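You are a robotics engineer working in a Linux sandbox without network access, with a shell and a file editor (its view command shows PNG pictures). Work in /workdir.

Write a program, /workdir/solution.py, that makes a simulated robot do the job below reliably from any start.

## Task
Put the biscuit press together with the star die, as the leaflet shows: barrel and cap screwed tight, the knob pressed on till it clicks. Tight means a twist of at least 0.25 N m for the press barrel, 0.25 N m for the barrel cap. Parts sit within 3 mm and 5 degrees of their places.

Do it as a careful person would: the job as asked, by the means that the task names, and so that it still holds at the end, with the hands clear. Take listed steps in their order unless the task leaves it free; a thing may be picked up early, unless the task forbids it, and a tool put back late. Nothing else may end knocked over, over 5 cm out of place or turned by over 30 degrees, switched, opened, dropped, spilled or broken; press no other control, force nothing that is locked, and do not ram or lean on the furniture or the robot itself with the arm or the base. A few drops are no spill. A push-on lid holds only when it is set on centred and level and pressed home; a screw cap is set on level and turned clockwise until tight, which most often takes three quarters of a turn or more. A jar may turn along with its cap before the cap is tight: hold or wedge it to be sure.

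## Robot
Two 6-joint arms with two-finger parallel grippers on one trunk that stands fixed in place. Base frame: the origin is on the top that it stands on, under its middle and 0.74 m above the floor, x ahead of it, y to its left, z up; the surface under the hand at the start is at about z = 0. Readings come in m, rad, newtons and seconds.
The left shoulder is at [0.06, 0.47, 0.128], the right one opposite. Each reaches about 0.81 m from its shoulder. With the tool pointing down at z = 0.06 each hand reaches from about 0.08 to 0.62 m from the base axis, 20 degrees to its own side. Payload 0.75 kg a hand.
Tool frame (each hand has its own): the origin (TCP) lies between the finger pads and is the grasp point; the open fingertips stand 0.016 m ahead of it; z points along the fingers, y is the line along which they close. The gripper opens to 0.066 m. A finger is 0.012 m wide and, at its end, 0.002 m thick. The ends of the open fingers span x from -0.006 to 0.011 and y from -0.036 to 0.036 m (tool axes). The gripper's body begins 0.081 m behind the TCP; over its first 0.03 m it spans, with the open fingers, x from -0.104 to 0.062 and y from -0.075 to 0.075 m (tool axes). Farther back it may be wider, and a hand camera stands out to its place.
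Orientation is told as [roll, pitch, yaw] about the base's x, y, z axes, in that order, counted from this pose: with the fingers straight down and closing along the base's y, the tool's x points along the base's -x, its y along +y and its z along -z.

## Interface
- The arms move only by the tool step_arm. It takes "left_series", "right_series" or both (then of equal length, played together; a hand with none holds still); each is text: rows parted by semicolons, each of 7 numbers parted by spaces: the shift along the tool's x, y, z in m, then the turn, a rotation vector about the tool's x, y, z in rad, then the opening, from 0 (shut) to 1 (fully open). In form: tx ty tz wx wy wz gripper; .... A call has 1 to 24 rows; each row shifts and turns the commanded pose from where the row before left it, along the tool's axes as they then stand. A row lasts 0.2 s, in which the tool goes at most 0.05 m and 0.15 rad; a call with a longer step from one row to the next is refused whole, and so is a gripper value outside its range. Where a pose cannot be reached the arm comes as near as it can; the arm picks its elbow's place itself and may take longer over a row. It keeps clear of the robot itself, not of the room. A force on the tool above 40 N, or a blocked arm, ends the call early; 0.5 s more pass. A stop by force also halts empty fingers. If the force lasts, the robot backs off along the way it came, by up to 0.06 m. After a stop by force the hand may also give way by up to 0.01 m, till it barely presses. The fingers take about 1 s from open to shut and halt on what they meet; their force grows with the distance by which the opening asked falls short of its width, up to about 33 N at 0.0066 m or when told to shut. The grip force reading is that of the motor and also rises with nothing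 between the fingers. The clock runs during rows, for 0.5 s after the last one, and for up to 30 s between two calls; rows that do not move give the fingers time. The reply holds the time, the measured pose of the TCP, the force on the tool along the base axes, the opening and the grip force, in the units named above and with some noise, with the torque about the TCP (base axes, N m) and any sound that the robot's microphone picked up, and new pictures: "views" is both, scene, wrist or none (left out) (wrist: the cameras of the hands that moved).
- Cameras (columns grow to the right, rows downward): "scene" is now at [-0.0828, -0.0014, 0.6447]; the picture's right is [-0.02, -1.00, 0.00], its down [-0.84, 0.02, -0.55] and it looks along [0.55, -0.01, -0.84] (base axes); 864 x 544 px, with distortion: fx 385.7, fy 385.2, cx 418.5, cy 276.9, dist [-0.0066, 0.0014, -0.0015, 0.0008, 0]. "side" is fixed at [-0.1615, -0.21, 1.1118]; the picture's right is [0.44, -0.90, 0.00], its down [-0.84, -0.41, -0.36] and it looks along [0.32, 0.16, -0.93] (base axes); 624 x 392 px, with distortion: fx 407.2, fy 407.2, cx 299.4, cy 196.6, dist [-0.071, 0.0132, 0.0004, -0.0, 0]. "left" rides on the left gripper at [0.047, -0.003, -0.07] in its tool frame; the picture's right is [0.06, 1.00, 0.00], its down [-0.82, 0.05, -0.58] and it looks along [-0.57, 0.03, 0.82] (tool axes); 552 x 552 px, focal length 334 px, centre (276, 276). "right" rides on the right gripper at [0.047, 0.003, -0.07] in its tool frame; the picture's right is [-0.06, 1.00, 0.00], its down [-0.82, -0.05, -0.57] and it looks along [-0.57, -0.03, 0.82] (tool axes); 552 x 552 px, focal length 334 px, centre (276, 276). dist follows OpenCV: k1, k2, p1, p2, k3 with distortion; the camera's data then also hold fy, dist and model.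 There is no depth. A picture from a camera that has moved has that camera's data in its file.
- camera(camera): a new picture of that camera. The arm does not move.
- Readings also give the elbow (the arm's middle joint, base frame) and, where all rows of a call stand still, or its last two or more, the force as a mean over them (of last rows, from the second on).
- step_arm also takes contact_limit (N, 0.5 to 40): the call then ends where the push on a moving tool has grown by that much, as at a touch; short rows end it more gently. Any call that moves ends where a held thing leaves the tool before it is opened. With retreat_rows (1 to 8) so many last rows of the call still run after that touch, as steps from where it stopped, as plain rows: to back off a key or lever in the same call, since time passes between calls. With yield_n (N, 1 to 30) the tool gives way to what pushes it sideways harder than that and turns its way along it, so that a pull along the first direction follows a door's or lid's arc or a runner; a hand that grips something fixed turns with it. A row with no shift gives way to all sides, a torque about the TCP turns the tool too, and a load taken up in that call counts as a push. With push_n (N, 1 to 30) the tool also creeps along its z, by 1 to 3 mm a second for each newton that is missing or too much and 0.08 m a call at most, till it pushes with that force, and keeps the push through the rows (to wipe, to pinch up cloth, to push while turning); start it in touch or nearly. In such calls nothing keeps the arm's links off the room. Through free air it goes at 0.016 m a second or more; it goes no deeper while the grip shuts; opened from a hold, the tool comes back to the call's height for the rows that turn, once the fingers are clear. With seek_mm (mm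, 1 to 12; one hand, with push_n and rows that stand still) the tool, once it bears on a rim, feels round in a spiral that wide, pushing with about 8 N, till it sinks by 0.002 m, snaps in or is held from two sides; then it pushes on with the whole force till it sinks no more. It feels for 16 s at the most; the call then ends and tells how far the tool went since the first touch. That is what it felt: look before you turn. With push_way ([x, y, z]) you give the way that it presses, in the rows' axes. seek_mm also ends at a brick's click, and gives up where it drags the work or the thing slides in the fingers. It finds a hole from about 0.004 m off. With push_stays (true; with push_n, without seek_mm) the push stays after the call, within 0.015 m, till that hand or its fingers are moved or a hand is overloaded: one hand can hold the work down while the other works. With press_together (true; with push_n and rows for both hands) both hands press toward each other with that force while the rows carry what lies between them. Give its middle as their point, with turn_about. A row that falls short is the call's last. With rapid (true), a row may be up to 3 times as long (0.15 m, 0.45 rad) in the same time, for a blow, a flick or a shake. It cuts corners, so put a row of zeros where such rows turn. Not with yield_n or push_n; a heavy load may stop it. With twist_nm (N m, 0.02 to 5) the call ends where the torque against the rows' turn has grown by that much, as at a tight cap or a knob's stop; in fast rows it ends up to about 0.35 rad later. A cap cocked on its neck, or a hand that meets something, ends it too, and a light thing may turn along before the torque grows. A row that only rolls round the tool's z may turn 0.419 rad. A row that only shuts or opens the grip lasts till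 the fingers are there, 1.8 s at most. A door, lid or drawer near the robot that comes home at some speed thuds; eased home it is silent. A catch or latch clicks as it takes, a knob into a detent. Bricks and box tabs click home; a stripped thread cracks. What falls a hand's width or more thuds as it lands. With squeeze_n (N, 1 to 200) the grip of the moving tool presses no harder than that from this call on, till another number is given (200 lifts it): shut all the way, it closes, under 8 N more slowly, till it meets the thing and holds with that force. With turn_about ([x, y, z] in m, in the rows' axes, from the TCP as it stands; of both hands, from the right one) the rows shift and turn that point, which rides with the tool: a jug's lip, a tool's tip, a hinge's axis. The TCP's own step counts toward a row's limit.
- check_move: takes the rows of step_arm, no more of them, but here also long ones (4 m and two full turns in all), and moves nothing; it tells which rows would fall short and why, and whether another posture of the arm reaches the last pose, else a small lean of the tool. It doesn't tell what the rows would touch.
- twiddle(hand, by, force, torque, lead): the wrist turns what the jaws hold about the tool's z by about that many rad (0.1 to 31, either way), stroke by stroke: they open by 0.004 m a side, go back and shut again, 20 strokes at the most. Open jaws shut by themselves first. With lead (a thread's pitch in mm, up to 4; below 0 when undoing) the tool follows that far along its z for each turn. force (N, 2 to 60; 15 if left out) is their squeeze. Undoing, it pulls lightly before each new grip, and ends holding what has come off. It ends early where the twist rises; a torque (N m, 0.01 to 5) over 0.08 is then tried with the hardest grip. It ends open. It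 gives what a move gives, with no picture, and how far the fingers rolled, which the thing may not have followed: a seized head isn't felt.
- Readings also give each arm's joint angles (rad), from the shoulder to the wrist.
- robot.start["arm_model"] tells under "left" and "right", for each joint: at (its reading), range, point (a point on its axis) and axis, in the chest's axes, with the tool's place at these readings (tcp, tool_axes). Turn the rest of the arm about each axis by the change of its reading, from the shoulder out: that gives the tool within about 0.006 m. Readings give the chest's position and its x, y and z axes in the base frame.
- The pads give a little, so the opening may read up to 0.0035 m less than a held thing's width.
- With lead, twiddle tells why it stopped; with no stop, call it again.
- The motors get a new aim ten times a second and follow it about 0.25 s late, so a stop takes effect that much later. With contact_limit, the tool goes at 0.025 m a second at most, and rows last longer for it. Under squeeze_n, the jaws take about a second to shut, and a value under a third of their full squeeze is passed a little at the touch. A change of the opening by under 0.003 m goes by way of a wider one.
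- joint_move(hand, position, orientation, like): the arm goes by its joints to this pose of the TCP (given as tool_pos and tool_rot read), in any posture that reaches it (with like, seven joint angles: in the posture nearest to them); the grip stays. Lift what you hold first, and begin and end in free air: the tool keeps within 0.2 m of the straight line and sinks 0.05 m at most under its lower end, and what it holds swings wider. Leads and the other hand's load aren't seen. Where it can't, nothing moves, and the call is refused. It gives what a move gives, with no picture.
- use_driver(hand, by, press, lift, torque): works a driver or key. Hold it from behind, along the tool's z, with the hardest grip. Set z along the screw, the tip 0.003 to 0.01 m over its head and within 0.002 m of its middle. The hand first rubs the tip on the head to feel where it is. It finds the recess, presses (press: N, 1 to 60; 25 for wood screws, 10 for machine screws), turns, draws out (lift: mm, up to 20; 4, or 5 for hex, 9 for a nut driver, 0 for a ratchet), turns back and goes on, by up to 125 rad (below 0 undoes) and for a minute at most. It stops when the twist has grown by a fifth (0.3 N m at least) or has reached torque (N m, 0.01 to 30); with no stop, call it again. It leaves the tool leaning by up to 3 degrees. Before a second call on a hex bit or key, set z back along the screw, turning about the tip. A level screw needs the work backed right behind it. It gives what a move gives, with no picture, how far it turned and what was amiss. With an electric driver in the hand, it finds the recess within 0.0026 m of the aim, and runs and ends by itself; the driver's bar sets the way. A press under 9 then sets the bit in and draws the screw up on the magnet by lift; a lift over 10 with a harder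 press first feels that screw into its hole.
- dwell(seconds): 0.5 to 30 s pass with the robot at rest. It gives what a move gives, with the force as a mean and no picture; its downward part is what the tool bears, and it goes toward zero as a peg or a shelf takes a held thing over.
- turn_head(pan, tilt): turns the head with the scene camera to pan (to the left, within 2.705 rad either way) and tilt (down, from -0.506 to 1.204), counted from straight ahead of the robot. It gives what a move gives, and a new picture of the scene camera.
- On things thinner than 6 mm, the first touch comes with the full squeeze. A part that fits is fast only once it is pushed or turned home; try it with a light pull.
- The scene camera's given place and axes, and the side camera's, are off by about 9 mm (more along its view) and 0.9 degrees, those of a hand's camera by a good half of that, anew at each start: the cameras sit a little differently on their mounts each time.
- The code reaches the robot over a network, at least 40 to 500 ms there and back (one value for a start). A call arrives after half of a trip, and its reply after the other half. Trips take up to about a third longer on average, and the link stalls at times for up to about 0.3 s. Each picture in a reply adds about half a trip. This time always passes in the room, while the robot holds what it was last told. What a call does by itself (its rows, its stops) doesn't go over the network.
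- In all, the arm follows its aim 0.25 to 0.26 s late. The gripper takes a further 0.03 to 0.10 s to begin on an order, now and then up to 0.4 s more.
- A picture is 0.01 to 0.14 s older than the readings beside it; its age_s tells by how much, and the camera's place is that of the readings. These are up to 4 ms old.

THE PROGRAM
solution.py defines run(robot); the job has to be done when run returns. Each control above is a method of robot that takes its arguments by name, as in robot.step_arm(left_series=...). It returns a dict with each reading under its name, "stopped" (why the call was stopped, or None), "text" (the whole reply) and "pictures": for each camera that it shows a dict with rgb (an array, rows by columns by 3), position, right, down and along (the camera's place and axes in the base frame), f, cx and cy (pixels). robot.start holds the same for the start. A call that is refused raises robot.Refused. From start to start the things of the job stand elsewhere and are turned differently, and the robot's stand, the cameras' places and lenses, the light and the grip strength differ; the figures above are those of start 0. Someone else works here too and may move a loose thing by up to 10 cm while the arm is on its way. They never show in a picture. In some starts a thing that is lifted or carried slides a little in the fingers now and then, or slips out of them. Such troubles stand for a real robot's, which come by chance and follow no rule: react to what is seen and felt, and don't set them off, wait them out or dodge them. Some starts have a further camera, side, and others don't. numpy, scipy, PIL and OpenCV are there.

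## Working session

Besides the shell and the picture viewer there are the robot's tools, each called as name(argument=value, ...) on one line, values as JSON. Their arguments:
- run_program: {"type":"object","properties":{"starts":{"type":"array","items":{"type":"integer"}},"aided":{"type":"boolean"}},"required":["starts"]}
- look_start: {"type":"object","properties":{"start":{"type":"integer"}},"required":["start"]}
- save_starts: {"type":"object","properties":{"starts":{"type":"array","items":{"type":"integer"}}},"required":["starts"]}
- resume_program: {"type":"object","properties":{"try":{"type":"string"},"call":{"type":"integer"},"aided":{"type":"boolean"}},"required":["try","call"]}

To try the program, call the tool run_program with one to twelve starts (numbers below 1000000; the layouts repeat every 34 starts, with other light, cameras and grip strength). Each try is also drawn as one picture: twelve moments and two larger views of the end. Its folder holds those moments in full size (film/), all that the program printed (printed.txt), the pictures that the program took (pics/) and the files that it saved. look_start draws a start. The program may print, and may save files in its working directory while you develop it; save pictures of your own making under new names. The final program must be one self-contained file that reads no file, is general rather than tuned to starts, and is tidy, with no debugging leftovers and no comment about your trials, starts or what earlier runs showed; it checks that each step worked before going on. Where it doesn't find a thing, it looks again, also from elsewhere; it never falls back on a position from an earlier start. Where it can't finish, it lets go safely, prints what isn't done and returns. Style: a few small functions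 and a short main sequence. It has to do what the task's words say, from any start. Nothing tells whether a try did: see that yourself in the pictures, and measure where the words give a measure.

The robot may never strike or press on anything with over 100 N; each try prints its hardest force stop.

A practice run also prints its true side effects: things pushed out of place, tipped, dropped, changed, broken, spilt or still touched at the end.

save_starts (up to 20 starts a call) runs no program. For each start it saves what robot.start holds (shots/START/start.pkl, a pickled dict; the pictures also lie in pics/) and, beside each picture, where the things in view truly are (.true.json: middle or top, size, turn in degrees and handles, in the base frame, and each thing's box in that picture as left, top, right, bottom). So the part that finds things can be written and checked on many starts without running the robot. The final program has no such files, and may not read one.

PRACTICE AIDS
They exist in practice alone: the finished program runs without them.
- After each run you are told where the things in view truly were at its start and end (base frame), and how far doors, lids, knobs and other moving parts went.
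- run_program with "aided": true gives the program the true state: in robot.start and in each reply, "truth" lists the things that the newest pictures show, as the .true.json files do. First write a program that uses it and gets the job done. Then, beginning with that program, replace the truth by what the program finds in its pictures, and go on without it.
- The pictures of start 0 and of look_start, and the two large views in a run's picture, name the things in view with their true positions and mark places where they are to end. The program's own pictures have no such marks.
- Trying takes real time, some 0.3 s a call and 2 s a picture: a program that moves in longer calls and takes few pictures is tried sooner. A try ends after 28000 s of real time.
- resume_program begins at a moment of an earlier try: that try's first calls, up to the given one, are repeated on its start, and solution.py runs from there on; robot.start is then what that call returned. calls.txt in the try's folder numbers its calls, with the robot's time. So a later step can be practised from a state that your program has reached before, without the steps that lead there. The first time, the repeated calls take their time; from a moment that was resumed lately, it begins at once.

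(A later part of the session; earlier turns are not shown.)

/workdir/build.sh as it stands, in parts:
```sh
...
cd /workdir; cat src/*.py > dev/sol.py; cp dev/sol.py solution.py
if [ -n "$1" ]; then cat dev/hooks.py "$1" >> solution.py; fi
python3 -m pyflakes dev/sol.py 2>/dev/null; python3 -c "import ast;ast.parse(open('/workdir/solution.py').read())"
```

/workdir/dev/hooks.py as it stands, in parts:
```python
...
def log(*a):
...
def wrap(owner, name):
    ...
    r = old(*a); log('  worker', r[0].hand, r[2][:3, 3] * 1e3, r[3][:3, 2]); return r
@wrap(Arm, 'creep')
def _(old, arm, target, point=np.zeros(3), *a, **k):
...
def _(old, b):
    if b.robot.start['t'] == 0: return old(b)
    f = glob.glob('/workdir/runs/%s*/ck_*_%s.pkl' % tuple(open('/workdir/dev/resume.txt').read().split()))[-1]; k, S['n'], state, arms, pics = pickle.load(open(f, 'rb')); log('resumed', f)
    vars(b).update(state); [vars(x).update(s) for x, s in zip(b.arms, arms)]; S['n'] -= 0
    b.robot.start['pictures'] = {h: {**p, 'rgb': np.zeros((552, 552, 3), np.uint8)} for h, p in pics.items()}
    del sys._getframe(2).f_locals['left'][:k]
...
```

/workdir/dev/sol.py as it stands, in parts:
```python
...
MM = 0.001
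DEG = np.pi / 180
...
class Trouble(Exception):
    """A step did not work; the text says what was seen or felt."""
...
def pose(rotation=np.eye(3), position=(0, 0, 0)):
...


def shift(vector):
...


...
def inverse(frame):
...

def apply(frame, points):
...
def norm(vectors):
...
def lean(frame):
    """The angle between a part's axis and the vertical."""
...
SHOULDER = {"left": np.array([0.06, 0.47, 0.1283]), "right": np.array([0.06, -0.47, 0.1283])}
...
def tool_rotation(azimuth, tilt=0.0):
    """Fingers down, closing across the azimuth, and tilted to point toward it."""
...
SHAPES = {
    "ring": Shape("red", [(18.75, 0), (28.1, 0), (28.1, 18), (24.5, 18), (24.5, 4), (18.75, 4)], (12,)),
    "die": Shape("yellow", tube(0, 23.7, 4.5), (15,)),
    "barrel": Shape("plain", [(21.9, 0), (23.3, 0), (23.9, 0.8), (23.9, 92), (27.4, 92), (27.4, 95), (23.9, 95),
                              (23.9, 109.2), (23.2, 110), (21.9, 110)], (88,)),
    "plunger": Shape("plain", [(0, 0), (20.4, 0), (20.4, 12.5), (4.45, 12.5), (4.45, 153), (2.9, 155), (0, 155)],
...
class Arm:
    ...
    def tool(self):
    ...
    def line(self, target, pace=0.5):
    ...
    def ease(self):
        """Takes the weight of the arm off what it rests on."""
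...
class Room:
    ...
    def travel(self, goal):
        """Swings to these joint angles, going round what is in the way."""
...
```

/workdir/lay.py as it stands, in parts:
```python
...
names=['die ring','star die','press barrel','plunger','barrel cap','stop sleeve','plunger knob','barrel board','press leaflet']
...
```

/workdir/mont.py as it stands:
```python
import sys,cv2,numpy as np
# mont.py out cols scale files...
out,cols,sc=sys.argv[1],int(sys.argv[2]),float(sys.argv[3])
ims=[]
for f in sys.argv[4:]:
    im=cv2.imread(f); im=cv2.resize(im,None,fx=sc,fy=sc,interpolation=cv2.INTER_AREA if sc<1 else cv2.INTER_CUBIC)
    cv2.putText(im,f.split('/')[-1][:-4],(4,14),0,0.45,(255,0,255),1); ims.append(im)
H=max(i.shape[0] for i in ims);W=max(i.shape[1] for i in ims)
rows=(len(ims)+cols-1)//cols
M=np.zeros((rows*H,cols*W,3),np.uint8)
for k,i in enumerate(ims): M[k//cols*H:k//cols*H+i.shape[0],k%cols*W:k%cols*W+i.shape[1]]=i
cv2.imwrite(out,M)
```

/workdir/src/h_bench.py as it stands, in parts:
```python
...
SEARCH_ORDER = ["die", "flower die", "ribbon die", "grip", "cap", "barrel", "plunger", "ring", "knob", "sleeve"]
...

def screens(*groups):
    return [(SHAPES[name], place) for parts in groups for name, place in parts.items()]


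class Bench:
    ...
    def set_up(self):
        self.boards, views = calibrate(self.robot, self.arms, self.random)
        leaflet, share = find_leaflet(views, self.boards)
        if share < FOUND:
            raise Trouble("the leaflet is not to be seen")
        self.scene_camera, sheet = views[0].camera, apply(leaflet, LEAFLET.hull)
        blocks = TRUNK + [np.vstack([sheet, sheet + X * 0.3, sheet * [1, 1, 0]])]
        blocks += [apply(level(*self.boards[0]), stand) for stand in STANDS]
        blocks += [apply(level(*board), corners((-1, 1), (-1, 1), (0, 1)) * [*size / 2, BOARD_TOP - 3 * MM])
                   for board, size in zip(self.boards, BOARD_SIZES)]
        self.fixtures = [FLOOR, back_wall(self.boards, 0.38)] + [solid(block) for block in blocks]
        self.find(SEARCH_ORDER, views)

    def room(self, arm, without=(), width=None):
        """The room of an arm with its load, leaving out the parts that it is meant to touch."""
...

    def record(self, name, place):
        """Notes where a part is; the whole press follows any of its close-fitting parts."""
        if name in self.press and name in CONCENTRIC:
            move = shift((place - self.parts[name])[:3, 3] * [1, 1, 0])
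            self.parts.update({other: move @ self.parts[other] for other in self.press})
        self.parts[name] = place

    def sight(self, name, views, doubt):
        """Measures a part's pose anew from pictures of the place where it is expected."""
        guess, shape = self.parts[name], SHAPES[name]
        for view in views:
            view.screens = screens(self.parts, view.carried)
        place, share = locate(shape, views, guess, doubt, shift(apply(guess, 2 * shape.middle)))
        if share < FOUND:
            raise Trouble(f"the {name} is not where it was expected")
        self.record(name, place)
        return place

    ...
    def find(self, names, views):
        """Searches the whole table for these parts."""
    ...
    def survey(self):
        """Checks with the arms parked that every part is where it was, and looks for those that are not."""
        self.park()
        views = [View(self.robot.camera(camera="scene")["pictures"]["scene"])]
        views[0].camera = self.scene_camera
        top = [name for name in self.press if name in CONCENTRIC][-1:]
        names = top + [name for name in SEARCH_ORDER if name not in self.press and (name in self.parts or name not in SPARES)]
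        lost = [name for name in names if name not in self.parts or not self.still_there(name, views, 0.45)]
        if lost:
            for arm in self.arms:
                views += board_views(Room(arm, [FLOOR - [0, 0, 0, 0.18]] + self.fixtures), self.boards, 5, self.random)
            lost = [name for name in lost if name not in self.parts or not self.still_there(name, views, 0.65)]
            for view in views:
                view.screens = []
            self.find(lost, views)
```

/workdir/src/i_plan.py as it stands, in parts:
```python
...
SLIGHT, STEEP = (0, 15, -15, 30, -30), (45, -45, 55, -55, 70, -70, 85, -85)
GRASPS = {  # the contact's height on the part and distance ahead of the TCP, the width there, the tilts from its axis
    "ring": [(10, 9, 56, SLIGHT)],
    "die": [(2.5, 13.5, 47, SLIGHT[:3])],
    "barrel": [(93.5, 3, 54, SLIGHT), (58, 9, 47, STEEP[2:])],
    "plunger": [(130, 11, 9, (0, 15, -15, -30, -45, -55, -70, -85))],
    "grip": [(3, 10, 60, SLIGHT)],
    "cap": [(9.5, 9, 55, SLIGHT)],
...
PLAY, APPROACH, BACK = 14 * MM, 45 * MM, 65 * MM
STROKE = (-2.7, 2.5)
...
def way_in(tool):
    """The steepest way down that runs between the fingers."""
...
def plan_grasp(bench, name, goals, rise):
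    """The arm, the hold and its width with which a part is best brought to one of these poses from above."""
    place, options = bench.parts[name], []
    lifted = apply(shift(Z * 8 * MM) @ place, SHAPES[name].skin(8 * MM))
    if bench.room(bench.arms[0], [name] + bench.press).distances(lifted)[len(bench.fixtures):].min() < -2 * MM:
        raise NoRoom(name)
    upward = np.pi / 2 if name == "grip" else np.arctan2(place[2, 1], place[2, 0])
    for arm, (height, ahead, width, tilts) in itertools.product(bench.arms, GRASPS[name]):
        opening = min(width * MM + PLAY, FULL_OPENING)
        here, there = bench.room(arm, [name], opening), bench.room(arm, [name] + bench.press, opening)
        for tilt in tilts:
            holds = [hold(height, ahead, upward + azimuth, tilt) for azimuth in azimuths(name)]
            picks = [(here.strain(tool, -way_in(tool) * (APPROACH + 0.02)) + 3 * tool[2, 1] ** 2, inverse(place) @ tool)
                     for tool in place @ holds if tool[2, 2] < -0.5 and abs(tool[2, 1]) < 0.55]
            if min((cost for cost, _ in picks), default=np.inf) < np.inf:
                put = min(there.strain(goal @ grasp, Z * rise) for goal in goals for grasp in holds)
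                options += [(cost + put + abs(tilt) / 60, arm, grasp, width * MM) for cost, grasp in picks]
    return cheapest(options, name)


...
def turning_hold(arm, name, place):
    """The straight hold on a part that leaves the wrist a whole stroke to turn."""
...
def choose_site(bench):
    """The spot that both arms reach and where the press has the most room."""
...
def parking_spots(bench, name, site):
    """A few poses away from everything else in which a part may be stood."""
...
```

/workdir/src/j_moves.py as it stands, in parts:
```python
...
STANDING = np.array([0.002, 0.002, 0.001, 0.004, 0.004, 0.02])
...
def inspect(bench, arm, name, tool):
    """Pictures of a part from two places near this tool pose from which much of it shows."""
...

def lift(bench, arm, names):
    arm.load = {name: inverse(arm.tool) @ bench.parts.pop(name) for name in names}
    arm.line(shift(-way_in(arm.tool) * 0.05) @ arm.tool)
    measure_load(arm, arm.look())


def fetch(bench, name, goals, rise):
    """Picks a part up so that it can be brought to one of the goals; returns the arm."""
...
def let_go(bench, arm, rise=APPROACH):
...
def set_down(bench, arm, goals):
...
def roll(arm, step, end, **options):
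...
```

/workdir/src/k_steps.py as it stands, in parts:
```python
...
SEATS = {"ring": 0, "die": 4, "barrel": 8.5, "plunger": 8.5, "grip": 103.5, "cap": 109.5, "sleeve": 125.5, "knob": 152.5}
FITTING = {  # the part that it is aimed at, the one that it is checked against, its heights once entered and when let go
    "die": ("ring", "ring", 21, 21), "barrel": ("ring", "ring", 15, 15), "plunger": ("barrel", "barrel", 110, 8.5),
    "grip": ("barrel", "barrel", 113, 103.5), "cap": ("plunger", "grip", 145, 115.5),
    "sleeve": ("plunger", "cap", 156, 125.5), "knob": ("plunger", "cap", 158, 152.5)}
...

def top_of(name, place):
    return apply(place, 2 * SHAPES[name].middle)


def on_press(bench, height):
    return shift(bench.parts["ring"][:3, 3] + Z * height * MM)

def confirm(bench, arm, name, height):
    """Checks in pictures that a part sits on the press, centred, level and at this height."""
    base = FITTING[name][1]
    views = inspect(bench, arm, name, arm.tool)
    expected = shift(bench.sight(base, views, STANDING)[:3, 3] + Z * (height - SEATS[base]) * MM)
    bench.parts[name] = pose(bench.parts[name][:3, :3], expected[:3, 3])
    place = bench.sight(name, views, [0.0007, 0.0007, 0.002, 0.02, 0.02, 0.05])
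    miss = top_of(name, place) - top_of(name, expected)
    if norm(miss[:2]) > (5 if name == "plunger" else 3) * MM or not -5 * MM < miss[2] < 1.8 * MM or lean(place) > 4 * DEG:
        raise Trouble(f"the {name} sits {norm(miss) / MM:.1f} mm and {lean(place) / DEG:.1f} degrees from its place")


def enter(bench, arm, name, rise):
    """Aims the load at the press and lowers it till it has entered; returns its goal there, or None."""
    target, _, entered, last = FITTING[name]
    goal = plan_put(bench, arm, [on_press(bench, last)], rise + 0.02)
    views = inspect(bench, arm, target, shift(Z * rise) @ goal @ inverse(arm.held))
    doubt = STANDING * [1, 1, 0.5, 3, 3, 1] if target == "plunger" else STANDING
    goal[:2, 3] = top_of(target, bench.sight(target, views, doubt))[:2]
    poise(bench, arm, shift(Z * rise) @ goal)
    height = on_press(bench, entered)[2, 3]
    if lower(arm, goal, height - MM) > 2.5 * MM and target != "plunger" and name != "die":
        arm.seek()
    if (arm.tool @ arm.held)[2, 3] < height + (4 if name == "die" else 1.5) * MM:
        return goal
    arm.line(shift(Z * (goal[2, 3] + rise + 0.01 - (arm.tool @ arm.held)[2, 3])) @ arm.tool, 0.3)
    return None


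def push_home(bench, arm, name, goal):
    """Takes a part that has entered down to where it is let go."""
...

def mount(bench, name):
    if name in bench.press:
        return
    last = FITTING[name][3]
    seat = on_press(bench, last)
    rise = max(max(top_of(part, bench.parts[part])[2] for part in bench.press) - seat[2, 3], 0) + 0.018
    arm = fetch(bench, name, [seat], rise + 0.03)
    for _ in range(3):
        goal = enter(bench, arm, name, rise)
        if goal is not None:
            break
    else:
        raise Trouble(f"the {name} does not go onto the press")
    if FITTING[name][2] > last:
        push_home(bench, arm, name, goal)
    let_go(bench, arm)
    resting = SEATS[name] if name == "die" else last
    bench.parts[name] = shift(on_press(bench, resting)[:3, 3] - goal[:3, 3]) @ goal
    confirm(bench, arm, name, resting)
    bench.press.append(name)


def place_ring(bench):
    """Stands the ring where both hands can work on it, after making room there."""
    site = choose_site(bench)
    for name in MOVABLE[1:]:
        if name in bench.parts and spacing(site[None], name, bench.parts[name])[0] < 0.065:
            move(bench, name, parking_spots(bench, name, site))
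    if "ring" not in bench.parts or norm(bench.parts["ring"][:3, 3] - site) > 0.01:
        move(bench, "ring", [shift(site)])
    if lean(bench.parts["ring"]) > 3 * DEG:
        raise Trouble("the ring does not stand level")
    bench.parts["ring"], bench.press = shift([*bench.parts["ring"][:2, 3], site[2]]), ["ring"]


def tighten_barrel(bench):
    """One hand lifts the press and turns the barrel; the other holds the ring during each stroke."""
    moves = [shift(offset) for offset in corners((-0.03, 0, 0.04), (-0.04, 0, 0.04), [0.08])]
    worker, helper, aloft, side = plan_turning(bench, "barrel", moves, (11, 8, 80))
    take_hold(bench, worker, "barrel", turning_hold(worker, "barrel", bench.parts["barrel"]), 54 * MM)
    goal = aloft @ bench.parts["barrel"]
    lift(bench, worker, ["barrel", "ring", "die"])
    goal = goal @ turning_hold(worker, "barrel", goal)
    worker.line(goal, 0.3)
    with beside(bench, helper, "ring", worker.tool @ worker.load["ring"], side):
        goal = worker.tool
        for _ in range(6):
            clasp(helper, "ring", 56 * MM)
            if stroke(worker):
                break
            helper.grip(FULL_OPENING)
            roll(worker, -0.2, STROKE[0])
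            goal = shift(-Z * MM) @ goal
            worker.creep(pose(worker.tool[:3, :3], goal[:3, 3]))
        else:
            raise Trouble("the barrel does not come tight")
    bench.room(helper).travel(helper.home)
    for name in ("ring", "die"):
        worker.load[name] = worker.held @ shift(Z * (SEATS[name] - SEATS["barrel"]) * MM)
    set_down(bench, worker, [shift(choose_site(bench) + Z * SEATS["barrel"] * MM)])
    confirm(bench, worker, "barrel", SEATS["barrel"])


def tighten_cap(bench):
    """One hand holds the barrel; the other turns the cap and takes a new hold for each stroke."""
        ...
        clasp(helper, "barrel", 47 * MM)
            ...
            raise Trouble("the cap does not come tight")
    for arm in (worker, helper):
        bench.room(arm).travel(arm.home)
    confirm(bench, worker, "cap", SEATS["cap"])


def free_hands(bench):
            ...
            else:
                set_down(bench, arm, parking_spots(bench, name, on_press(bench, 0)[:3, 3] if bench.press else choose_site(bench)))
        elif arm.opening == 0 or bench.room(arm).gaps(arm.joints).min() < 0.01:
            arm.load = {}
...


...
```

View /workdir/runs/037_start0/film.png

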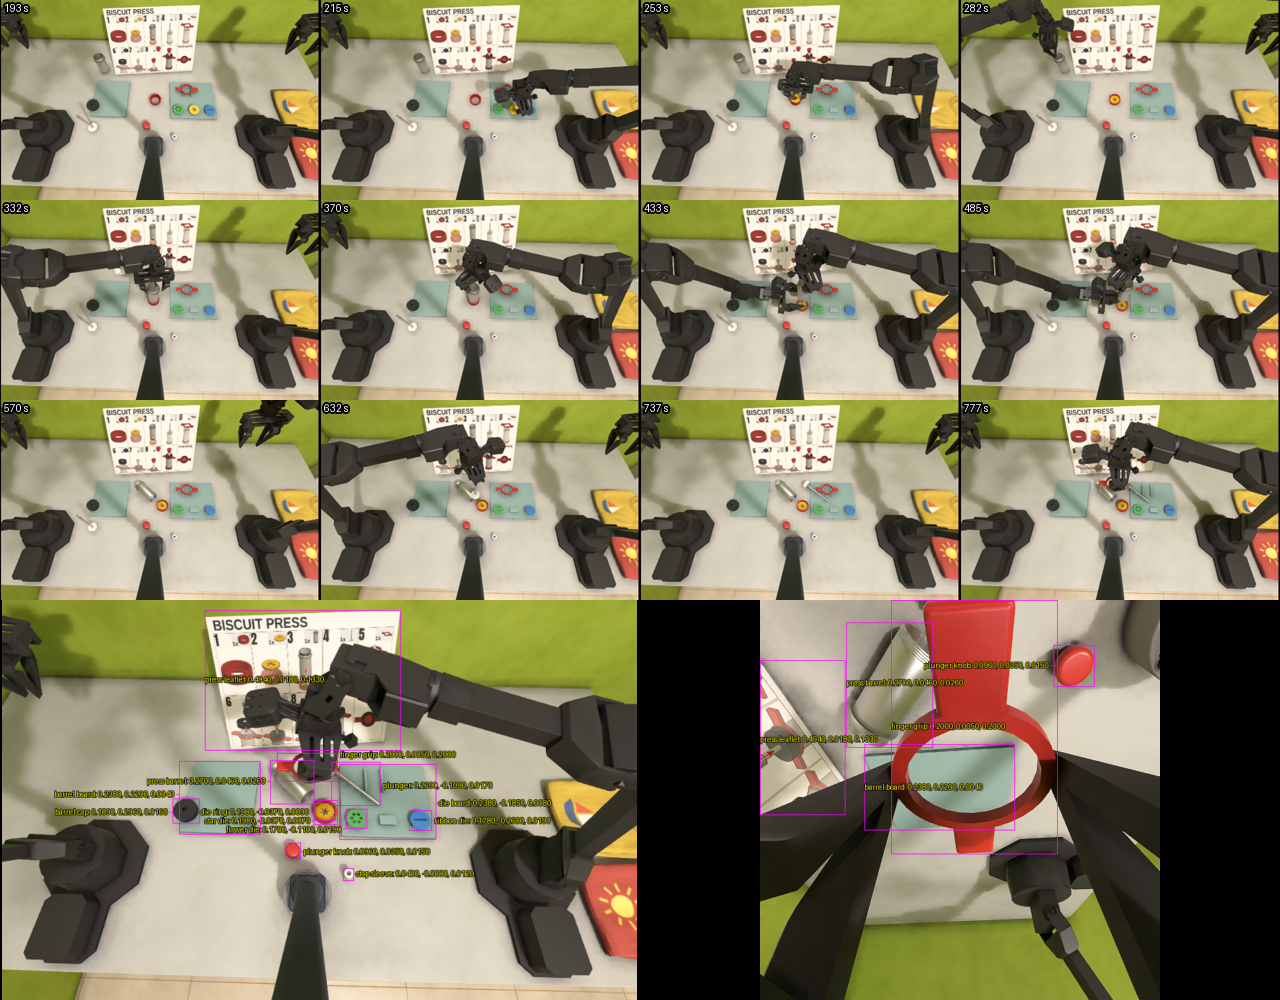

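```bash
cd /workdir; export OMP_NUM_THREADS=1 OPENBLAS_NUM_THREADS=1; python3 - <<'E'
def sub(f,*pairs):
    s=open(f).read()
    for a,b in zip(pairs[::2],pairs[1::2]):
        assert a in s,(f,a)
        s=s.replace(a,b)
    open(f,'w').write(s)
s=open('src/k_steps.py').read()
i,j=s.index("def confirm("),s.index("def enter(")
s=s[:i]+'''def sits(bench, name, height):
    """Whether the pictures show a part on the press, centred, level and at this height."""
    base, top = FITTING[name][1], top_of(name, on_press(bench, height))
    arm = min(bench.arms, key=lambda arm: norm(arm.tool[:3, 3] - top))
    way = top - SHOULDER[arm.hand]
    views = inspect(bench, arm, name, pose(tool_rotation(np.arctan2(way[1], way[0])), top + Z * APPROACH))
    expected = shift(bench.sight(base, views, STANDING)[:3, 3] + Z * (height - SEATS[base]) * MM)
    bench.parts[name] = pose(bench.parts[name][:3, :3], expected[:3, 3])
    place = bench.sight(name, views, [0.0007, 0.0007, 0.002, 0.02, 0.02, 0.05])
    miss = top_of(name, place) - top_of(name, expected)
    return norm(miss[:2]) < (5 if name == "plunger" else 3) * MM and -5 * MM < miss[2] < 1.8 * MM and lean(place) < 4 * DEG


def confirm(bench, name, height):
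    if not sits(bench, name, height):
        raise Trouble(f"the {name} does not sit where it should")


'''+s[j:]
i,j=s.index("def mount("),s.index("def place_ring(")
s=s[:i]+'''def put_on(bench, name, resting):
    """Fetches a part and leaves it on the press, where it is to rest at this height."""
    _, _, entered, last = FITTING[name]
    seat = on_press(bench, last)
    rise = max(bench.press_top() - seat[2, 3], 0) + 0.018
    arm = fetch(bench, name, [seat], rise + 0.03)
    for _ in range(3):
        goal = enter(bench, arm, name, rise)
        if goal is not None:
            break
    else:
        raise Trouble(f"the {name} does not go onto the press")
    if entered > last:
        push_home(bench, arm, name, goal)
    let_go(bench, arm)
    bench.parts[name] = pose(goal[:3, :3], on_press(bench, resting)[:3, 3])


def mount(bench, name):
    resting = SEATS[name] if name == "die" else FITTING[name][3]
    if not (bench.over_press(name) and sits(bench, name, resting)):
        put_on(bench, name, resting)
        confirm(bench, name, resting)
    bench.press.append(name)


'''+s[j:]
open('src/k_steps.py','w').write(s)
sub('src/k_steps.py','confirm(bench, worker, ','confirm(bench, ',
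'''    for arm in (worker, helper):
        bench.room(arm).travel(arm.home)
''','''    for arm in (worker, helper):
        bench.room(arm).travel(arm.home)
''',
'''    goal = aloft @ bench.parts["barrel"]
    lift(bench, worker, ["barrel", "ring", "die"])
    goal = goal @ turning_hold(worker, "barrel", goal)
    worker.line(goal, 0.3)
''','''    roll(worker, 0.12, STROKE[1], push_n=10, twist_nm=0.2, may_stop=True)
    worker.ease()
    goal = aloft @ bench.parts["barrel"]
    lift(bench, worker, ["barrel", "ring", "die"])
    roll(worker, -0.2, STROKE[0])
    worker.line(pose(tool_rotation(0) , goal[:3, 3]), 0.3)
''',
'''                set_down(bench, arm, parking_spots(bench, name, on_press(bench, 0)[:3, 3] if bench.press else choose_site(bench)))
''','''                spots = parking_spots(bench, name, on_press(bench, 0)[:3, 3] if bench.press else choose_site(bench))
                set_down(bench, arm, [bench.origins[name]] if name in ("die", "grip") else spots)
''',
'''def top_of(name, place):
    return apply(place, 2 * SHAPES[name].middle)


''','')
sub('src/k_steps.py','worker.line(pose(tool_rotation(0) , goal[:3, 3]), 0.3)','worker.line(goal @ turning_hold(worker, "barrel", goal), 0.3)')
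sub('src/h_bench.py','def screens(','''def top_of(name, place):
    return apply(place, 2 * SHAPES[name].middle)


def screens(''',
'''        self.find(SEARCH_ORDER, views)
''','''        self.find(SEARCH_ORDER, views)
        self.origins = dict(self.parts)
''',
'''    def record(self''','''    def press_top(self):
        return max(top_of(name, self.parts[name])[2] for name in self.press)

    def over_press(self, name):
        return bool(self.press) and name in self.parts and norm((self.parts[name] - self.parts["ring"])[:2, 3]) < 0.015

    def record(self''',
'''            self.find(lost, views)
''','''            self.find(lost, views)
        if top and lean(self.parts[top[0]]) > 10 * DEG:
            raise Trouble("the press has fallen over")
''',
'shift(apply(guess, 2 * shape.middle))','shift(top_of(name, guess))')
sub('src/j_moves.py','''def lift(bench, arm, names):
    arm.load = {name: inverse(arm.tool) @ bench.parts.pop(name) for name in names}
    arm.line(shift(-way_in(arm.tool) * 0.05) @ arm.tool)
''','''def lift(bench, arm, names):
    way = -way_in(arm.tool) * 0.05
    if names[0] not in bench.press and bench.over_press(names[0]):
        way = Z * (bench.press_top() - bench.parts[names[0]][2, 3] + 0.04)
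    arm.load = {name: inverse(arm.tool) @ bench.parts.pop(name) for name in names}
    arm.line(shift(way) @ arm.tool)
''')
sub('src/i_plan.py','"grip": [(3, 10, 60, SLIGHT)],','"grip": [(3, 10, 60, SLIGHT), (3.5, 13.5, 60, SLIGHT[:3])],',
'for arm, (height, ahead, width, tilts) in itertools.product(bench.arms, GRASPS[name]):','for arm, (rank, (height, ahead, width, tilts)) in itertools.product(bench.arms, enumerate(GRASPS[name])):',
'cost + put + abs(tilt) / 60, arm','cost + put + abs(tilt) / 60 + 3 * rank, arm')
s=open('dev/hooks.py').read()
s=s.replace("@wrap(Arm, 'creep')","""@wrap(G, 'sits')
def _(old, b, name, h):
    r = old(b, name, h); log('   SITS', name, r); return r
@wrap(Arm, 'creep')""")
s=s.replace("    b.robot.start['pictures'] = ","    b.origins = getattr(b, 'origins', dict(b.parts))\n    b.robot.start['pictures'] = ")
open('dev/hooks.py','w').write(s)
E
cat > dev/sub.py <<'E'
def sub(f,*pairs):
    f='/workdir/'+f;s=open(f).read()
    for a,b in zip(pairs[::2],pairs[1::2]):
        assert a in s,(f,a)
        s=s.replace(a,b)
    open(f,'w').write(s)
def cut(f,a,b,new):
    f='/workdir/'+f;s=open(f).read();i=s.index(a);j=s.index(b,i) if b else len(s)
    open(f,'w').write(s[:i]+new+s[j:])
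E
./build.sh dev/none.py; (python3 dev/mock.py 0 19 14 > dev/m1.txt 2>&1 &) ; python3 dev/mock.py 1 28 11 | cut -c1-420; cat dev/m1.txt
```

```text
1 site [140. -20.   0.] ring:r t0 c24 | die:r t0 c13 | barrel:l t0 c68 | TURN r | plunger:r t15 c114 | grip:r t0 c5 | cap:l t0 c29 | TURN r | sleeve:r t-15 c7 | knob:r t15 c35 calls 647 pics 74 cpu 27
28 site [140.  20.   0.] ring:r t0 c5 | die:r t0 c13 | barrel:r t-30 c9 | TURN r | plunger:r t15 c98 | grip:r t0 c5 | cap:l t15 c8 | TURN l | sleeve:r t-15 c12 | knob:l t-15 c24 calls 668 pics 74 cpu 26
11 site [260.   0.   0.] barrel:r t0 c62 | ring:r t0 c40 | die:r t0 c16 | barrel:r t0 c63 | TURN r | plunger:l t-30 c109 | grip:r t15 c5 | cap:l t15 c11 | TURN l | sleeve:r t-15 c58 | knob:r t-15 c29 calls 715 pics 80 cpu 33
0 no truth flower die
0 site [220.   0.   0.] ring:r t0 c30 | die:r t0 c16 | barrel:l t15 c64 | TURN r | plunger:l t15 c96 | grip:r t0 c5 | cap:l t-30 c9 | TURN r | sleeve:r t-15 c29 | knob:l t15 c13 calls 667 pics 74 cpu 27
19 site [170.   0.   0.] ring:l t0 c25 | die:r t0 c16 | barrel:l t0 c71 | TURN l | plunger:l t-70 c28 | grip:r t0 c5 | cap:l t-30 c2 | TURN r | sleeve:r t-15 c12 | knob:l t15 c31 calls 652 pics 74 cpu 26
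14 site [260.   0.   0.] ring:l t0 c22 | die:r t0 c16 | barrel:l t55 c30 | TURN r | plunger:l t-30 c98 | grip:r t15 c5 | cap:l t-15 c22 | TURN r | sleeve:r t85 c9 | knob:l t15 c27 calls 658 pics 74 cpu 27
```

run_program(starts=[0,1,2])

```text
start 0: the program ran to its end; ended at 1601 s after 1150 calls; force stops 0; side effects: none; picture: runs/038_start0/film.png
truly, at the start (base frame, m): die ring middle [0.174, -0.003, 0.009], turned 113.0 degrees; star die middle [0.178, -0.185, 0.019], turned 90.0 degrees; plunger middle [0.084, 0.276, 0.078], turned -90.0 degrees; finger grip middle [0.288, -0.16, 0.019], turned -90.0 degrees; stop sleeve middle [0.048, -0.088, 0.012], turned -167.0 degrees; press barrel middle [0.408, 0.281, 0.055], turned 87.0 degrees; barrel cap middle [0.189, 0.296, 0.016], turned -111.0 degrees; plunger knob middle [0.096, 0.035, 0.015], turned 46.0 degrees; ribbon die middle [0.178, -0.26, 0.019], turned 90.0 degrees; yellow t-shirt middle [0.2, -0.693, 0.011]; barrel board middle [0.238, 0.22, 0.004], turned -90.0 degrees; die board middle [0.238, -0.185, 0.008], turned -90.0 degrees
truly, at the end (base frame, m): die ring middle [0.141, 0.037, 0.029], turned 9.0 degrees; star die middle [0.14, 0.04, 0.029], turned -170.0 degrees; plunger middle [0.144, -0.043, 0.033], turned 178.0 degrees; finger grip middle [0.146, -0.06, 0.035], turned 5.0 degrees; stop sleeve middle [0.048, -0.088, 0.012], turned -167.0 degrees; press barrel middle [0.143, -0.017, 0.032], turned -166.0 degrees; barrel cap middle [0.146, -0.071, 0.036], turned -173.0 degrees; plunger knob middle [0.096, 0.035, 0.015], turned 46.0 degrees; ribbon die middle [0.178, -0.26, 0.019], turned 90.0 degrees; yellow t-shirt middle [0.2, -0.693, 0.011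]; barrel board middle [0.238, 0.22, 0.004], turned -90.0 degrees; die board middle [0.238, -0.185, 0.008], turned -90.0 degrees
Mishap: the grip is not where it was expected.
Mishap: the barrel is not where the other hand should hold it.
Mishap: the barrel is not where the other hand should hold it.
Mishap: the barrel is not where the other hand should hold it.
Mishap: the barrel is not where the other hand should hold it.
Stopped: the barrel is not where the other hand should hold it. Not done: screw the cap tight, put the sleeve on, press the knob on.

start 1: the program ran to its end; ended at 1785 s after 1283 calls; force stops 0; side effects: none; picture: runs/038_start1/film.png
truly, at the start (base frame, m): die ring middle [0.219, -0.052, 0.009], turned 73.0 degrees; star die middle [0.278, -0.285, 0.019], turned 90.0 degrees; plunger middle [0.371, -0.011, 0.078], turned 71.0 degrees; finger grip middle [0.388, -0.26, 0.019], turned -90.0 degrees; stop sleeve middle [0.22, -0.303, 0.012], turned 30.0 degrees; press barrel middle [0.22, 0.07, 0.055], turned 141.0 degrees; barrel cap middle [0.329, 0.266, 0.008], turned 156.0 degrees; plunger knob middle [0.398, -0.112, 0.015], turned -118.0 degrees; barrel board middle [0.351, 0.127, 0.004], turned -92.0 degrees; flower die middle [0.278, -0.21, 0.019], turned 90.0 degrees; die board middle [0.338, -0.285, 0.008], turned -90.0 degrees; ribbon die middle [0.278, -0.36, 0.019], turned 90.0 degrees; press leaflet middle [0.603, -0.026, 0.133], turned -89.0 degrees
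truly, at the end (base frame, m): die ring middle [0.28, -0.009, 0.029], turned -133.0 degrees; star die middle [0.282, -0.011, 0.028], turned -132.0 degrees; plunger middle [0.223, 0.043, 0.029], turned -133.0 degrees; finger grip middle [0.208, 0.057, 0.029], turned 48.0 degrees; stop sleeve middle [0.22, -0.303, 0.012], turned 30.0 degrees; press barrel middle [0.24, 0.028, 0.029], turned -133.0 degrees; barrel cap middle [0.2, 0.065, 0.03], turned 46.0 degrees; plunger knob middle [0.398, -0.112, 0.015], turned -118.0 degrees; ribbon die middle [0.278, -0.36, 0.019], turned 90.0 degrees; die board middle [0.338, -0.285, 0.008], turned -90.0 degrees; flower die middle [0.278, -0.21, 0.019], turned 90.0 degrees; yellow t-shirt middle [0.3, -0.793, 0.011]
Mishap: the grip is not where it was expected.
Mishap: the grip is not where it was expected.
Mishap: the cap is not where it was expected.
Mishap: the barrel is not where the other hand should hold it.
Mishap: the press has fallen over.
Stopped: the press has fallen over. Not done: screw the cap tight, put the sleeve on, press the knob on.

start 2: the program ran to its end; ended at 1488 s after 1192 calls; force stops 0; side effects: none; picture: runs/038_start2/film.png
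truly, at the start (base frame, m): die ring middle [0.169, -0.039, 0.009], turned -7.0 degrees; star die middle [0.178, -0.235, 0.019], turned 90.0 degrees; plunger middle [0.158, 0.049, 0.078], turned 37.0 degrees; finger grip middle [0.288, -0.21, 0.019], turned -90.0 degrees; stop sleeve middle [0.285, -0.028, 0.012], turned -82.0 degrees; press barrel middle [0.218, 0.332, 0.055], turned -121.0 degrees; barrel cap middle [0.141, 0.24, 0.014], turned 37.0 degrees; plunger knob middle [0.124, 0.147, 0.015], turned -49.0 degrees; press leaflet middle [0.467, -0.011, 0.133], turned -93.0 degrees; flower die middle [0.178, -0.16, 0.019], turned 90.0 degrees; die board middle [0.238, -0.235, 0.008], turned -90.0 degrees; barrel board middle [0.238, 0.17, 0.004], turned -90.0 degrees; ribbon die middle [0.178, -0.31, 0.019], turned 90.0 degrees
truly, at the end (base frame, m): die ring middle [0.07, -0.047, 0.028], turned -13.0 degrees; star die middle [0.069, -0.05, 0.029], turned 165.0 degrees; plunger middle [0.089, 0.029, 0.029], turned 167.0 degrees; finger grip middle [0.093, 0.048, 0.029], turned 166.0 degrees; stop sleeve middle [0.285, -0.028, 0.012], turned -82.0 degrees; press barrel middle [0.083, 0.006, 0.029], turned -14.0 degrees; barrel cap middle [0.096, 0.059, 0.03], turned 168.0 degrees; plunger knob middle [0.124, 0.147, 0.015], turned -49.0 degrees; ribbon die middle [0.178, -0.31, 0.019], turned 90.0 degrees; die board middle [0.238, -0.235, 0.008], turned -90.0 degrees; yellow t-shirt middle [0.2, -0.743, 0.011]; barrel board middle [0.238, 0.17, 0.004], turned -90.0 degrees; flower die middle [0.178, -0.16, 0.019], turned 90.0 degrees
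Mishap: the grip is not where it was expected.
Mishap: the barrel is not where the other hand should hold it.
Mishap: the barrel is not where the other hand should hold it.
Mishap: the barrel is not where the other hand should hold it.
Mishap: the barrel is not where the other hand should hold it.
Stopped: the barrel is not where the other hand should hold it. Not done: screw the cap tight, put the sleeve on, press the knob on.
```

```bash
cd /workdir; for d in runs/038*; do echo $d; grep -n "STEP\|TROUBLE\|SITS\|END\|SEEK" $d/log.txt | cut -c1-170; done
```

```text
runs/038_start0
13:  99  113 STEP 0 stand the ring cpu 22
25: 157  198 STEP 1 lay the star die in cpu 27
41: 220  266    SITS die True
42: 220  266 STEP 2 set the barrel in cpu 31
58: 287  343    SITS barrel True
59: 287  343 STEP 3 screw the barrel tight cpu 36
105: 414  556    SITS barrel True
106: 414  556 STEP 4 put the plunger in cpu 42
123: 498  647    SITS plunger True
124: 498  647 STEP 5 put the finger grip on cpu 47
141: 579  736    SITS grip True
142: 579  736 STEP 6 set the cap on cpu 51
159: 666  834    SITS cap True
160: 666  834 STEP 7 screw the cap tight cpu 56
212: 867 1126 !!!! TROUBLE the grip is not where it was expected ['tighten_cap', 'confirm', 'sits', 'sight']
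218: 931 1234 !!!! TROUBLE the barrel is not where the other hand should hold it ['attempt', 'tighten_cap', '__enter__', 'beside']
224:1000 1352 !!!! TROUBLE the barrel is not where the other hand should hold it ['attempt', 'tighten_cap', '__enter__', 'beside']
231:1070 1469 !!!! TROUBLE the barrel is not where the other hand should hold it ['attempt', 'tighten_cap', '__enter__', 'beside']
238:1142 1589 !!!! TROUBLE the barrel is not where the other hand should hold it ['attempt', 'tighten_cap', '__enter__', 'beside']
240:1150 1601 END cpu 248
runs/038_start1
13: 101  126 STEP 0 stand the ring cpu 21
25: 164  223 STEP 1 lay the star die in cpu 26
40: 223  292    SITS die True
41: 223  292 STEP 2 set the barrel in cpu 30
57: 292  378    SITS barrel True
58: 292  378 STEP 3 screw the barrel tight cpu 36
104: 414  595    SITS barrel True
105: 414  595 STEP 4 put the plunger in cpu 42
122: 501  695    SITS plunger True
123: 501  695 STEP 5 put the finger grip on cpu 47
140: 584  791    SITS grip True
141: 584  791 STEP 6 set the cap on cpu 51
158: 667  888    SITS cap True
159: 667  888 STEP 7 screw the cap tight cpu 56
221: 868 1199 !!!! TROUBLE the grip is not where it was expected ['tighten_cap', 'confirm', 'sits', 'sight']
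252:1007 1386 !!!! TROUBLE the grip is not where it was expected ['tighten_cap', 'confirm', 'sits', 'sight']
294:1150 1580 !!!! TROUBLE the cap is not where it was expected ['attempt', 'tighten_cap', 'take_hold', 'sight']
301:1217 1698 !!!! TROUBLE the barrel is not where the other hand should hold it ['attempt', 'tighten_cap', '__enter__', 'beside']
306:1283 1785 !!!! TROUBLE the press has fallen over ['run', 'attempt', 'survey']
307:1283 1785 END cpu 161
runs/038_start2
13: 103  106 STEP 0 stand the ring cpu 22
35: 218  241 STEP 1 lay the star die in cpu 32
50: 277  296    SITS die True
51: 277  296 STEP 2 set the barrel in cpu 36
67: 345  365    SITS barrel True
68: 345  365 STEP 3 screw the barrel tight cpu 41
114: 472  561    SITS barrel True
115: 472  561 STEP 4 put the plunger in cpu 47
132: 555  638    SITS plunger True
133: 555  638 STEP 5 put the finger grip on cpu 52
150: 635  714    SITS grip True
151: 635  714 STEP 6 set the cap on cpu 56
168: 718  796    SITS cap True
169: 718  796 STEP 7 screw the cap tight cpu 63
220: 911 1055 !!!! TROUBLE the grip is not where it was expected ['tighten_cap', 'confirm', 'sits', 'sight']
226: 977 1156 !!!! TROUBLE the barrel is not where the other hand should hold it ['attempt', 'tighten_cap', '__enter__', 'beside']
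233:1043 1259 !!!! TROUBLE the barrel is not where the other hand should hold it ['attempt', 'tighten_cap', '__enter__', 'beside']
240:1109 1363 !!!! TROUBLE the barrel is not where the other hand should hold it ['attempt', 'tighten_cap', '__enter__', 'beside']
247:1185 1478 !!!! TROUBLE the barrel is not where the other hand should hold it ['attempt', 'tighten_cap', '__enter__', 'beside']
249:1192 1488 END cpu 268
```

```bash
cd /workdir/runs/038_start0; sed -n 160,216p log.txt | cut -c1-170; ls -la --time-style=full-iso ../038*/log.txt ../038*/o0099* ../038*/o01[01]*ring_sigh* 2>/dev/null | cut -c30-; cd /workdir; python3 mont.py v/a.png 1 0.8 $(ls runs/038_start0/o08[3-6]*.jpg | tail -3)
```

```text
 666  834 STEP 7 screw the cap tight cpu 56
 667  836 checkpoint call 667
 672  841   worker right [0. 0. 0.] [ 0.1 -1.  -0.1]
 681  854     beside barrel [226.8  -4.4   8.3] tilt [-0.   0.1] moved [ 0.5  1.2 -1. ] share 0.94
 693  865     creep left left -0.7 miss [-0.1  0.6  0.3] calls 12 F [-2.1  6.4  3.8] q [-1.1  0.4  2.3  0.4 -1.  -0.2]
 694  867     grip left w 46.5 gf 32.8 moved [ 0.4 -1.  -0.5] F [-0.2  3.3  6. ]
 705  879     sight cap [226.7  -5.5 116.2] tilt [-0.4 -0.1] moved [ 0.2 -1.   0.1] share 0.75
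 722  897     creep right left -0.0 miss [ 0.1 -0.5  0. ] calls 12 F [1.2 1.6 4.4] q [ 1.2  0.5  1.2 -0.   1.5 -2.7]
 723  899     grip right w 54.8 gf 33.1 moved [ 0.4 -0.7 -1.5] F [-0.3 -0.7  8.1]
 724  900     ease 8.1 -> -1.0 dz 0.1
 725  902      j5 -2.41 Mz 0.11 other -0.05 F [ 0.6 -1.2  1.1] [225.   -6.9 133.3] w 54.8
 726  907      j5 -1.02 Mz 0.07 other -0.01 F [-0.3 -0.5 -0.4] [224.6  -6.5 132.6] w 54.8
 727  912      j5 0.36 Mz 0.07 other 0.00 F [-0.3 -2.1  0.1] [225.   -6.6 132.2] w 54.8
 728  918      j5 1.73 Mz 0.08 other -0.12 F [-1.7 -4.5 -0.7] [225.8  -6.8 132.1] w 54.8
 729  921      j5 2.52 Mz 0.05 other -0.03 F [2.2 2.8 3.1] [225.6  -7.1 131.9] w 54.8
 730  922     ease 3.1 -> 2.6 dz -0.1
 731  923     grip right w 66.0 gf 0.0 moved [-0.7  0.1  0. ] F [-1.1 -3.2 -1. ]
 744  940     sight cap [225.8  -6.7 114.8] tilt [-0.4 -0.1] moved [-1.  -1.2 -1.4] share 0.72
 761  958     creep right left -0.3 miss [ 0.2 -0.3  0.3] calls 12 F [0.9 3.  3.4] q [ 1.2  0.5  1.2 -0.   1.5 -2.7]
 762  960     grip right w 54.5 gf 32.4 moved [ 0.4 -0.2 -0.5] F [-0.6 -2.3  5.7]
 763  961     ease 5.7 -> 1.8 dz 0.0
 764  963      j5 -2.41 Mz 0.08 other -0.01 F [-0.7 -1.7  1.3] [224.6  -7.6 132.1] w 54.5
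 765  968      j5 -1.03 Mz 0.08 other -0.01 F [0.4 3.5 2.2] [223.7  -6.8 132.1] w 54.5
 766  973      j5 0.35 Mz 0.12 other -0.01 F [0.8 2.9 2.7] [224.5  -6.9 131.3] w 54.5
 767  979      j5 1.73 Mz 0.07 other -0.09 F [0.9 2.3 2.4] [225.4  -7.8 130.9] w 54.5
 768  982      j5 2.51 Mz 0.05 other -0.07 F [0.4 0.9 2.6] [225.   -8.3 130.7] w 54.5
 769  983     grip right w 66.1 gf 0.1 moved [-0.8 -1.   0.2] F [-2.  -5.2 -1.4]
 782 1000     sight cap [225.1  -7.1 112.9] tilt [-0.4 -0.1] moved [-0.7 -0.4 -1.9] share 0.75
 800 1018     creep right left -2.4 miss [0.2 0.5 2.4] calls 13 F [0.8 4.  3.9] q [ 1.2  0.5  1.2 -0.   1.4 -2.7]
 801 1020     grip right w 54.1 gf 32.9 moved [-0.2 -0.  -0.3] F [-0.4 -2.   5.7]
 802 1021     ease 5.7 -> -2.2 dz 0.0
 803 1023      j5 -2.40 Mz 0.06 other 0.03 F [-1.5 -5.9 -1.9] [222.8  -8.4 128.6] w 54.1
 804 1028      j5 -1.02 Mz 0.08 other -0.01 F [-0.4  0.6 -0.6] [221.2  -6.8 128.5] w 54.1
 805 1033      j5 0.36 Mz 0.06 other 0.02 F [2.  3.8 2.2] [222.9  -7.3 128.2] w 54.1
 806 1039      j5 1.74 Mz 0.06 other -0.04 F [2.6 4.4 5.7] [224.4  -8.9 127.5] w 54.1
 807 1042      j5 2.52 Mz 0.09 other -0.07 F [-0.5 -3.3  0.2] [223.9  -9.7 127.3] w 54.1
 808 1043     grip right w 65.9 gf 0.0 moved [-0.5  0.2  0. ] F [-1.  -2.4  0.1]
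 820 1059     sight cap [224.7  -7.4 111.9] tilt [-0.4 -0.1] moved [-0.4 -0.3 -0.9] share 0.73
 837 1077     creep right left -0.6 miss [ 0.3 -0.   0.6] calls 12 F [0.5 2.4 4.6] q [ 1.2  0.5  1.2 -0.   1.4 -2.7]
 838 1079     grip right w 54.4 gf 32.9 moved [ 0.1 -0.1 -0.6] F [-0.8 -3.5  4.2]
 839 1080     ease 4.2 -> -2.3 dz 0.0
 840 1082      j5 -2.40 Mz 0.10 other -0.01 F [ 0.  -3.8  2.3] [222.9  -8.4 129.3] w 54.4
 841 1087      j5 -1.02 Mz 0.05 other 0.02 F [ 0.  -0.6  1.2] [222.5  -7.1 128.8] w 54.4
 842 1092      j5 0.36 Mz 0.06 other 0.03 F [-1.1 -7.1 -2.8] [223.4  -7.1 128.5] w 54.4
 843 1094   ** step_arm ['stopped in row 5 (right hand): the torque grew by the amount asked; the commanded pose is now the measured one']
 843 1094      j5 0.56 Mz -0.35 other 0.19 F [3.1 8.3 6.9] [223.5  -7.2 128.4] w 54.4
 844 1095      j5 0.56 Mz 0.01 other -0.05 F [4.8 8.4 7.8] [223.6  -7.1 128.4] w 54.4
 845 1096      j5 0.56 Mz 0.42 other -0.38 F [3.4 7.2 5.8] [223.6  -7.2 128.4] w 54.4
 846 1097     ease 5.8 -> -5.7 dz 0.0
 847 1098     grip right w 66.0 gf 0.0 moved [ 0.   0.3 -0.1] F [2.7 6.9 3.2]
 849 1101     grip left w 65.9 gf 0.1 moved [-0.1  0.  -0.1] F [ 0.  -0.3 -1.5]
 867 1126     sight grip [218.6  -8.  102.8] tilt [0.1 0.7] moved [-5.3  1.   0. ] share 0.24
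 867 1126 !!!! TROUBLE the grip is not where it was expected ['tighten_cap', 'confirm', 'sits', 'sight']
 872 1132    not there: cap 1
 922 1192    not there: cap 11
 922 1192    search cap None
 922 1192   worker right [0. 0. 0.] [ 0.1 -1.  -0.1]
97 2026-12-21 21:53:45.888234978 +0000 ../038_start0/log.txt
11 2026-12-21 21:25:26.479944413 +0000 ../038_start0/o0110_ring_sigh.jpg
36 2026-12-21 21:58:57.332220991 +0000 ../038_start1/log.txt
76 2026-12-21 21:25:37.577957649 +0000 ../038_start1/o0112_ring_sigh.jpg
44 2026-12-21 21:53:12.004236499 +0000 ../038_start2/log.txt
```

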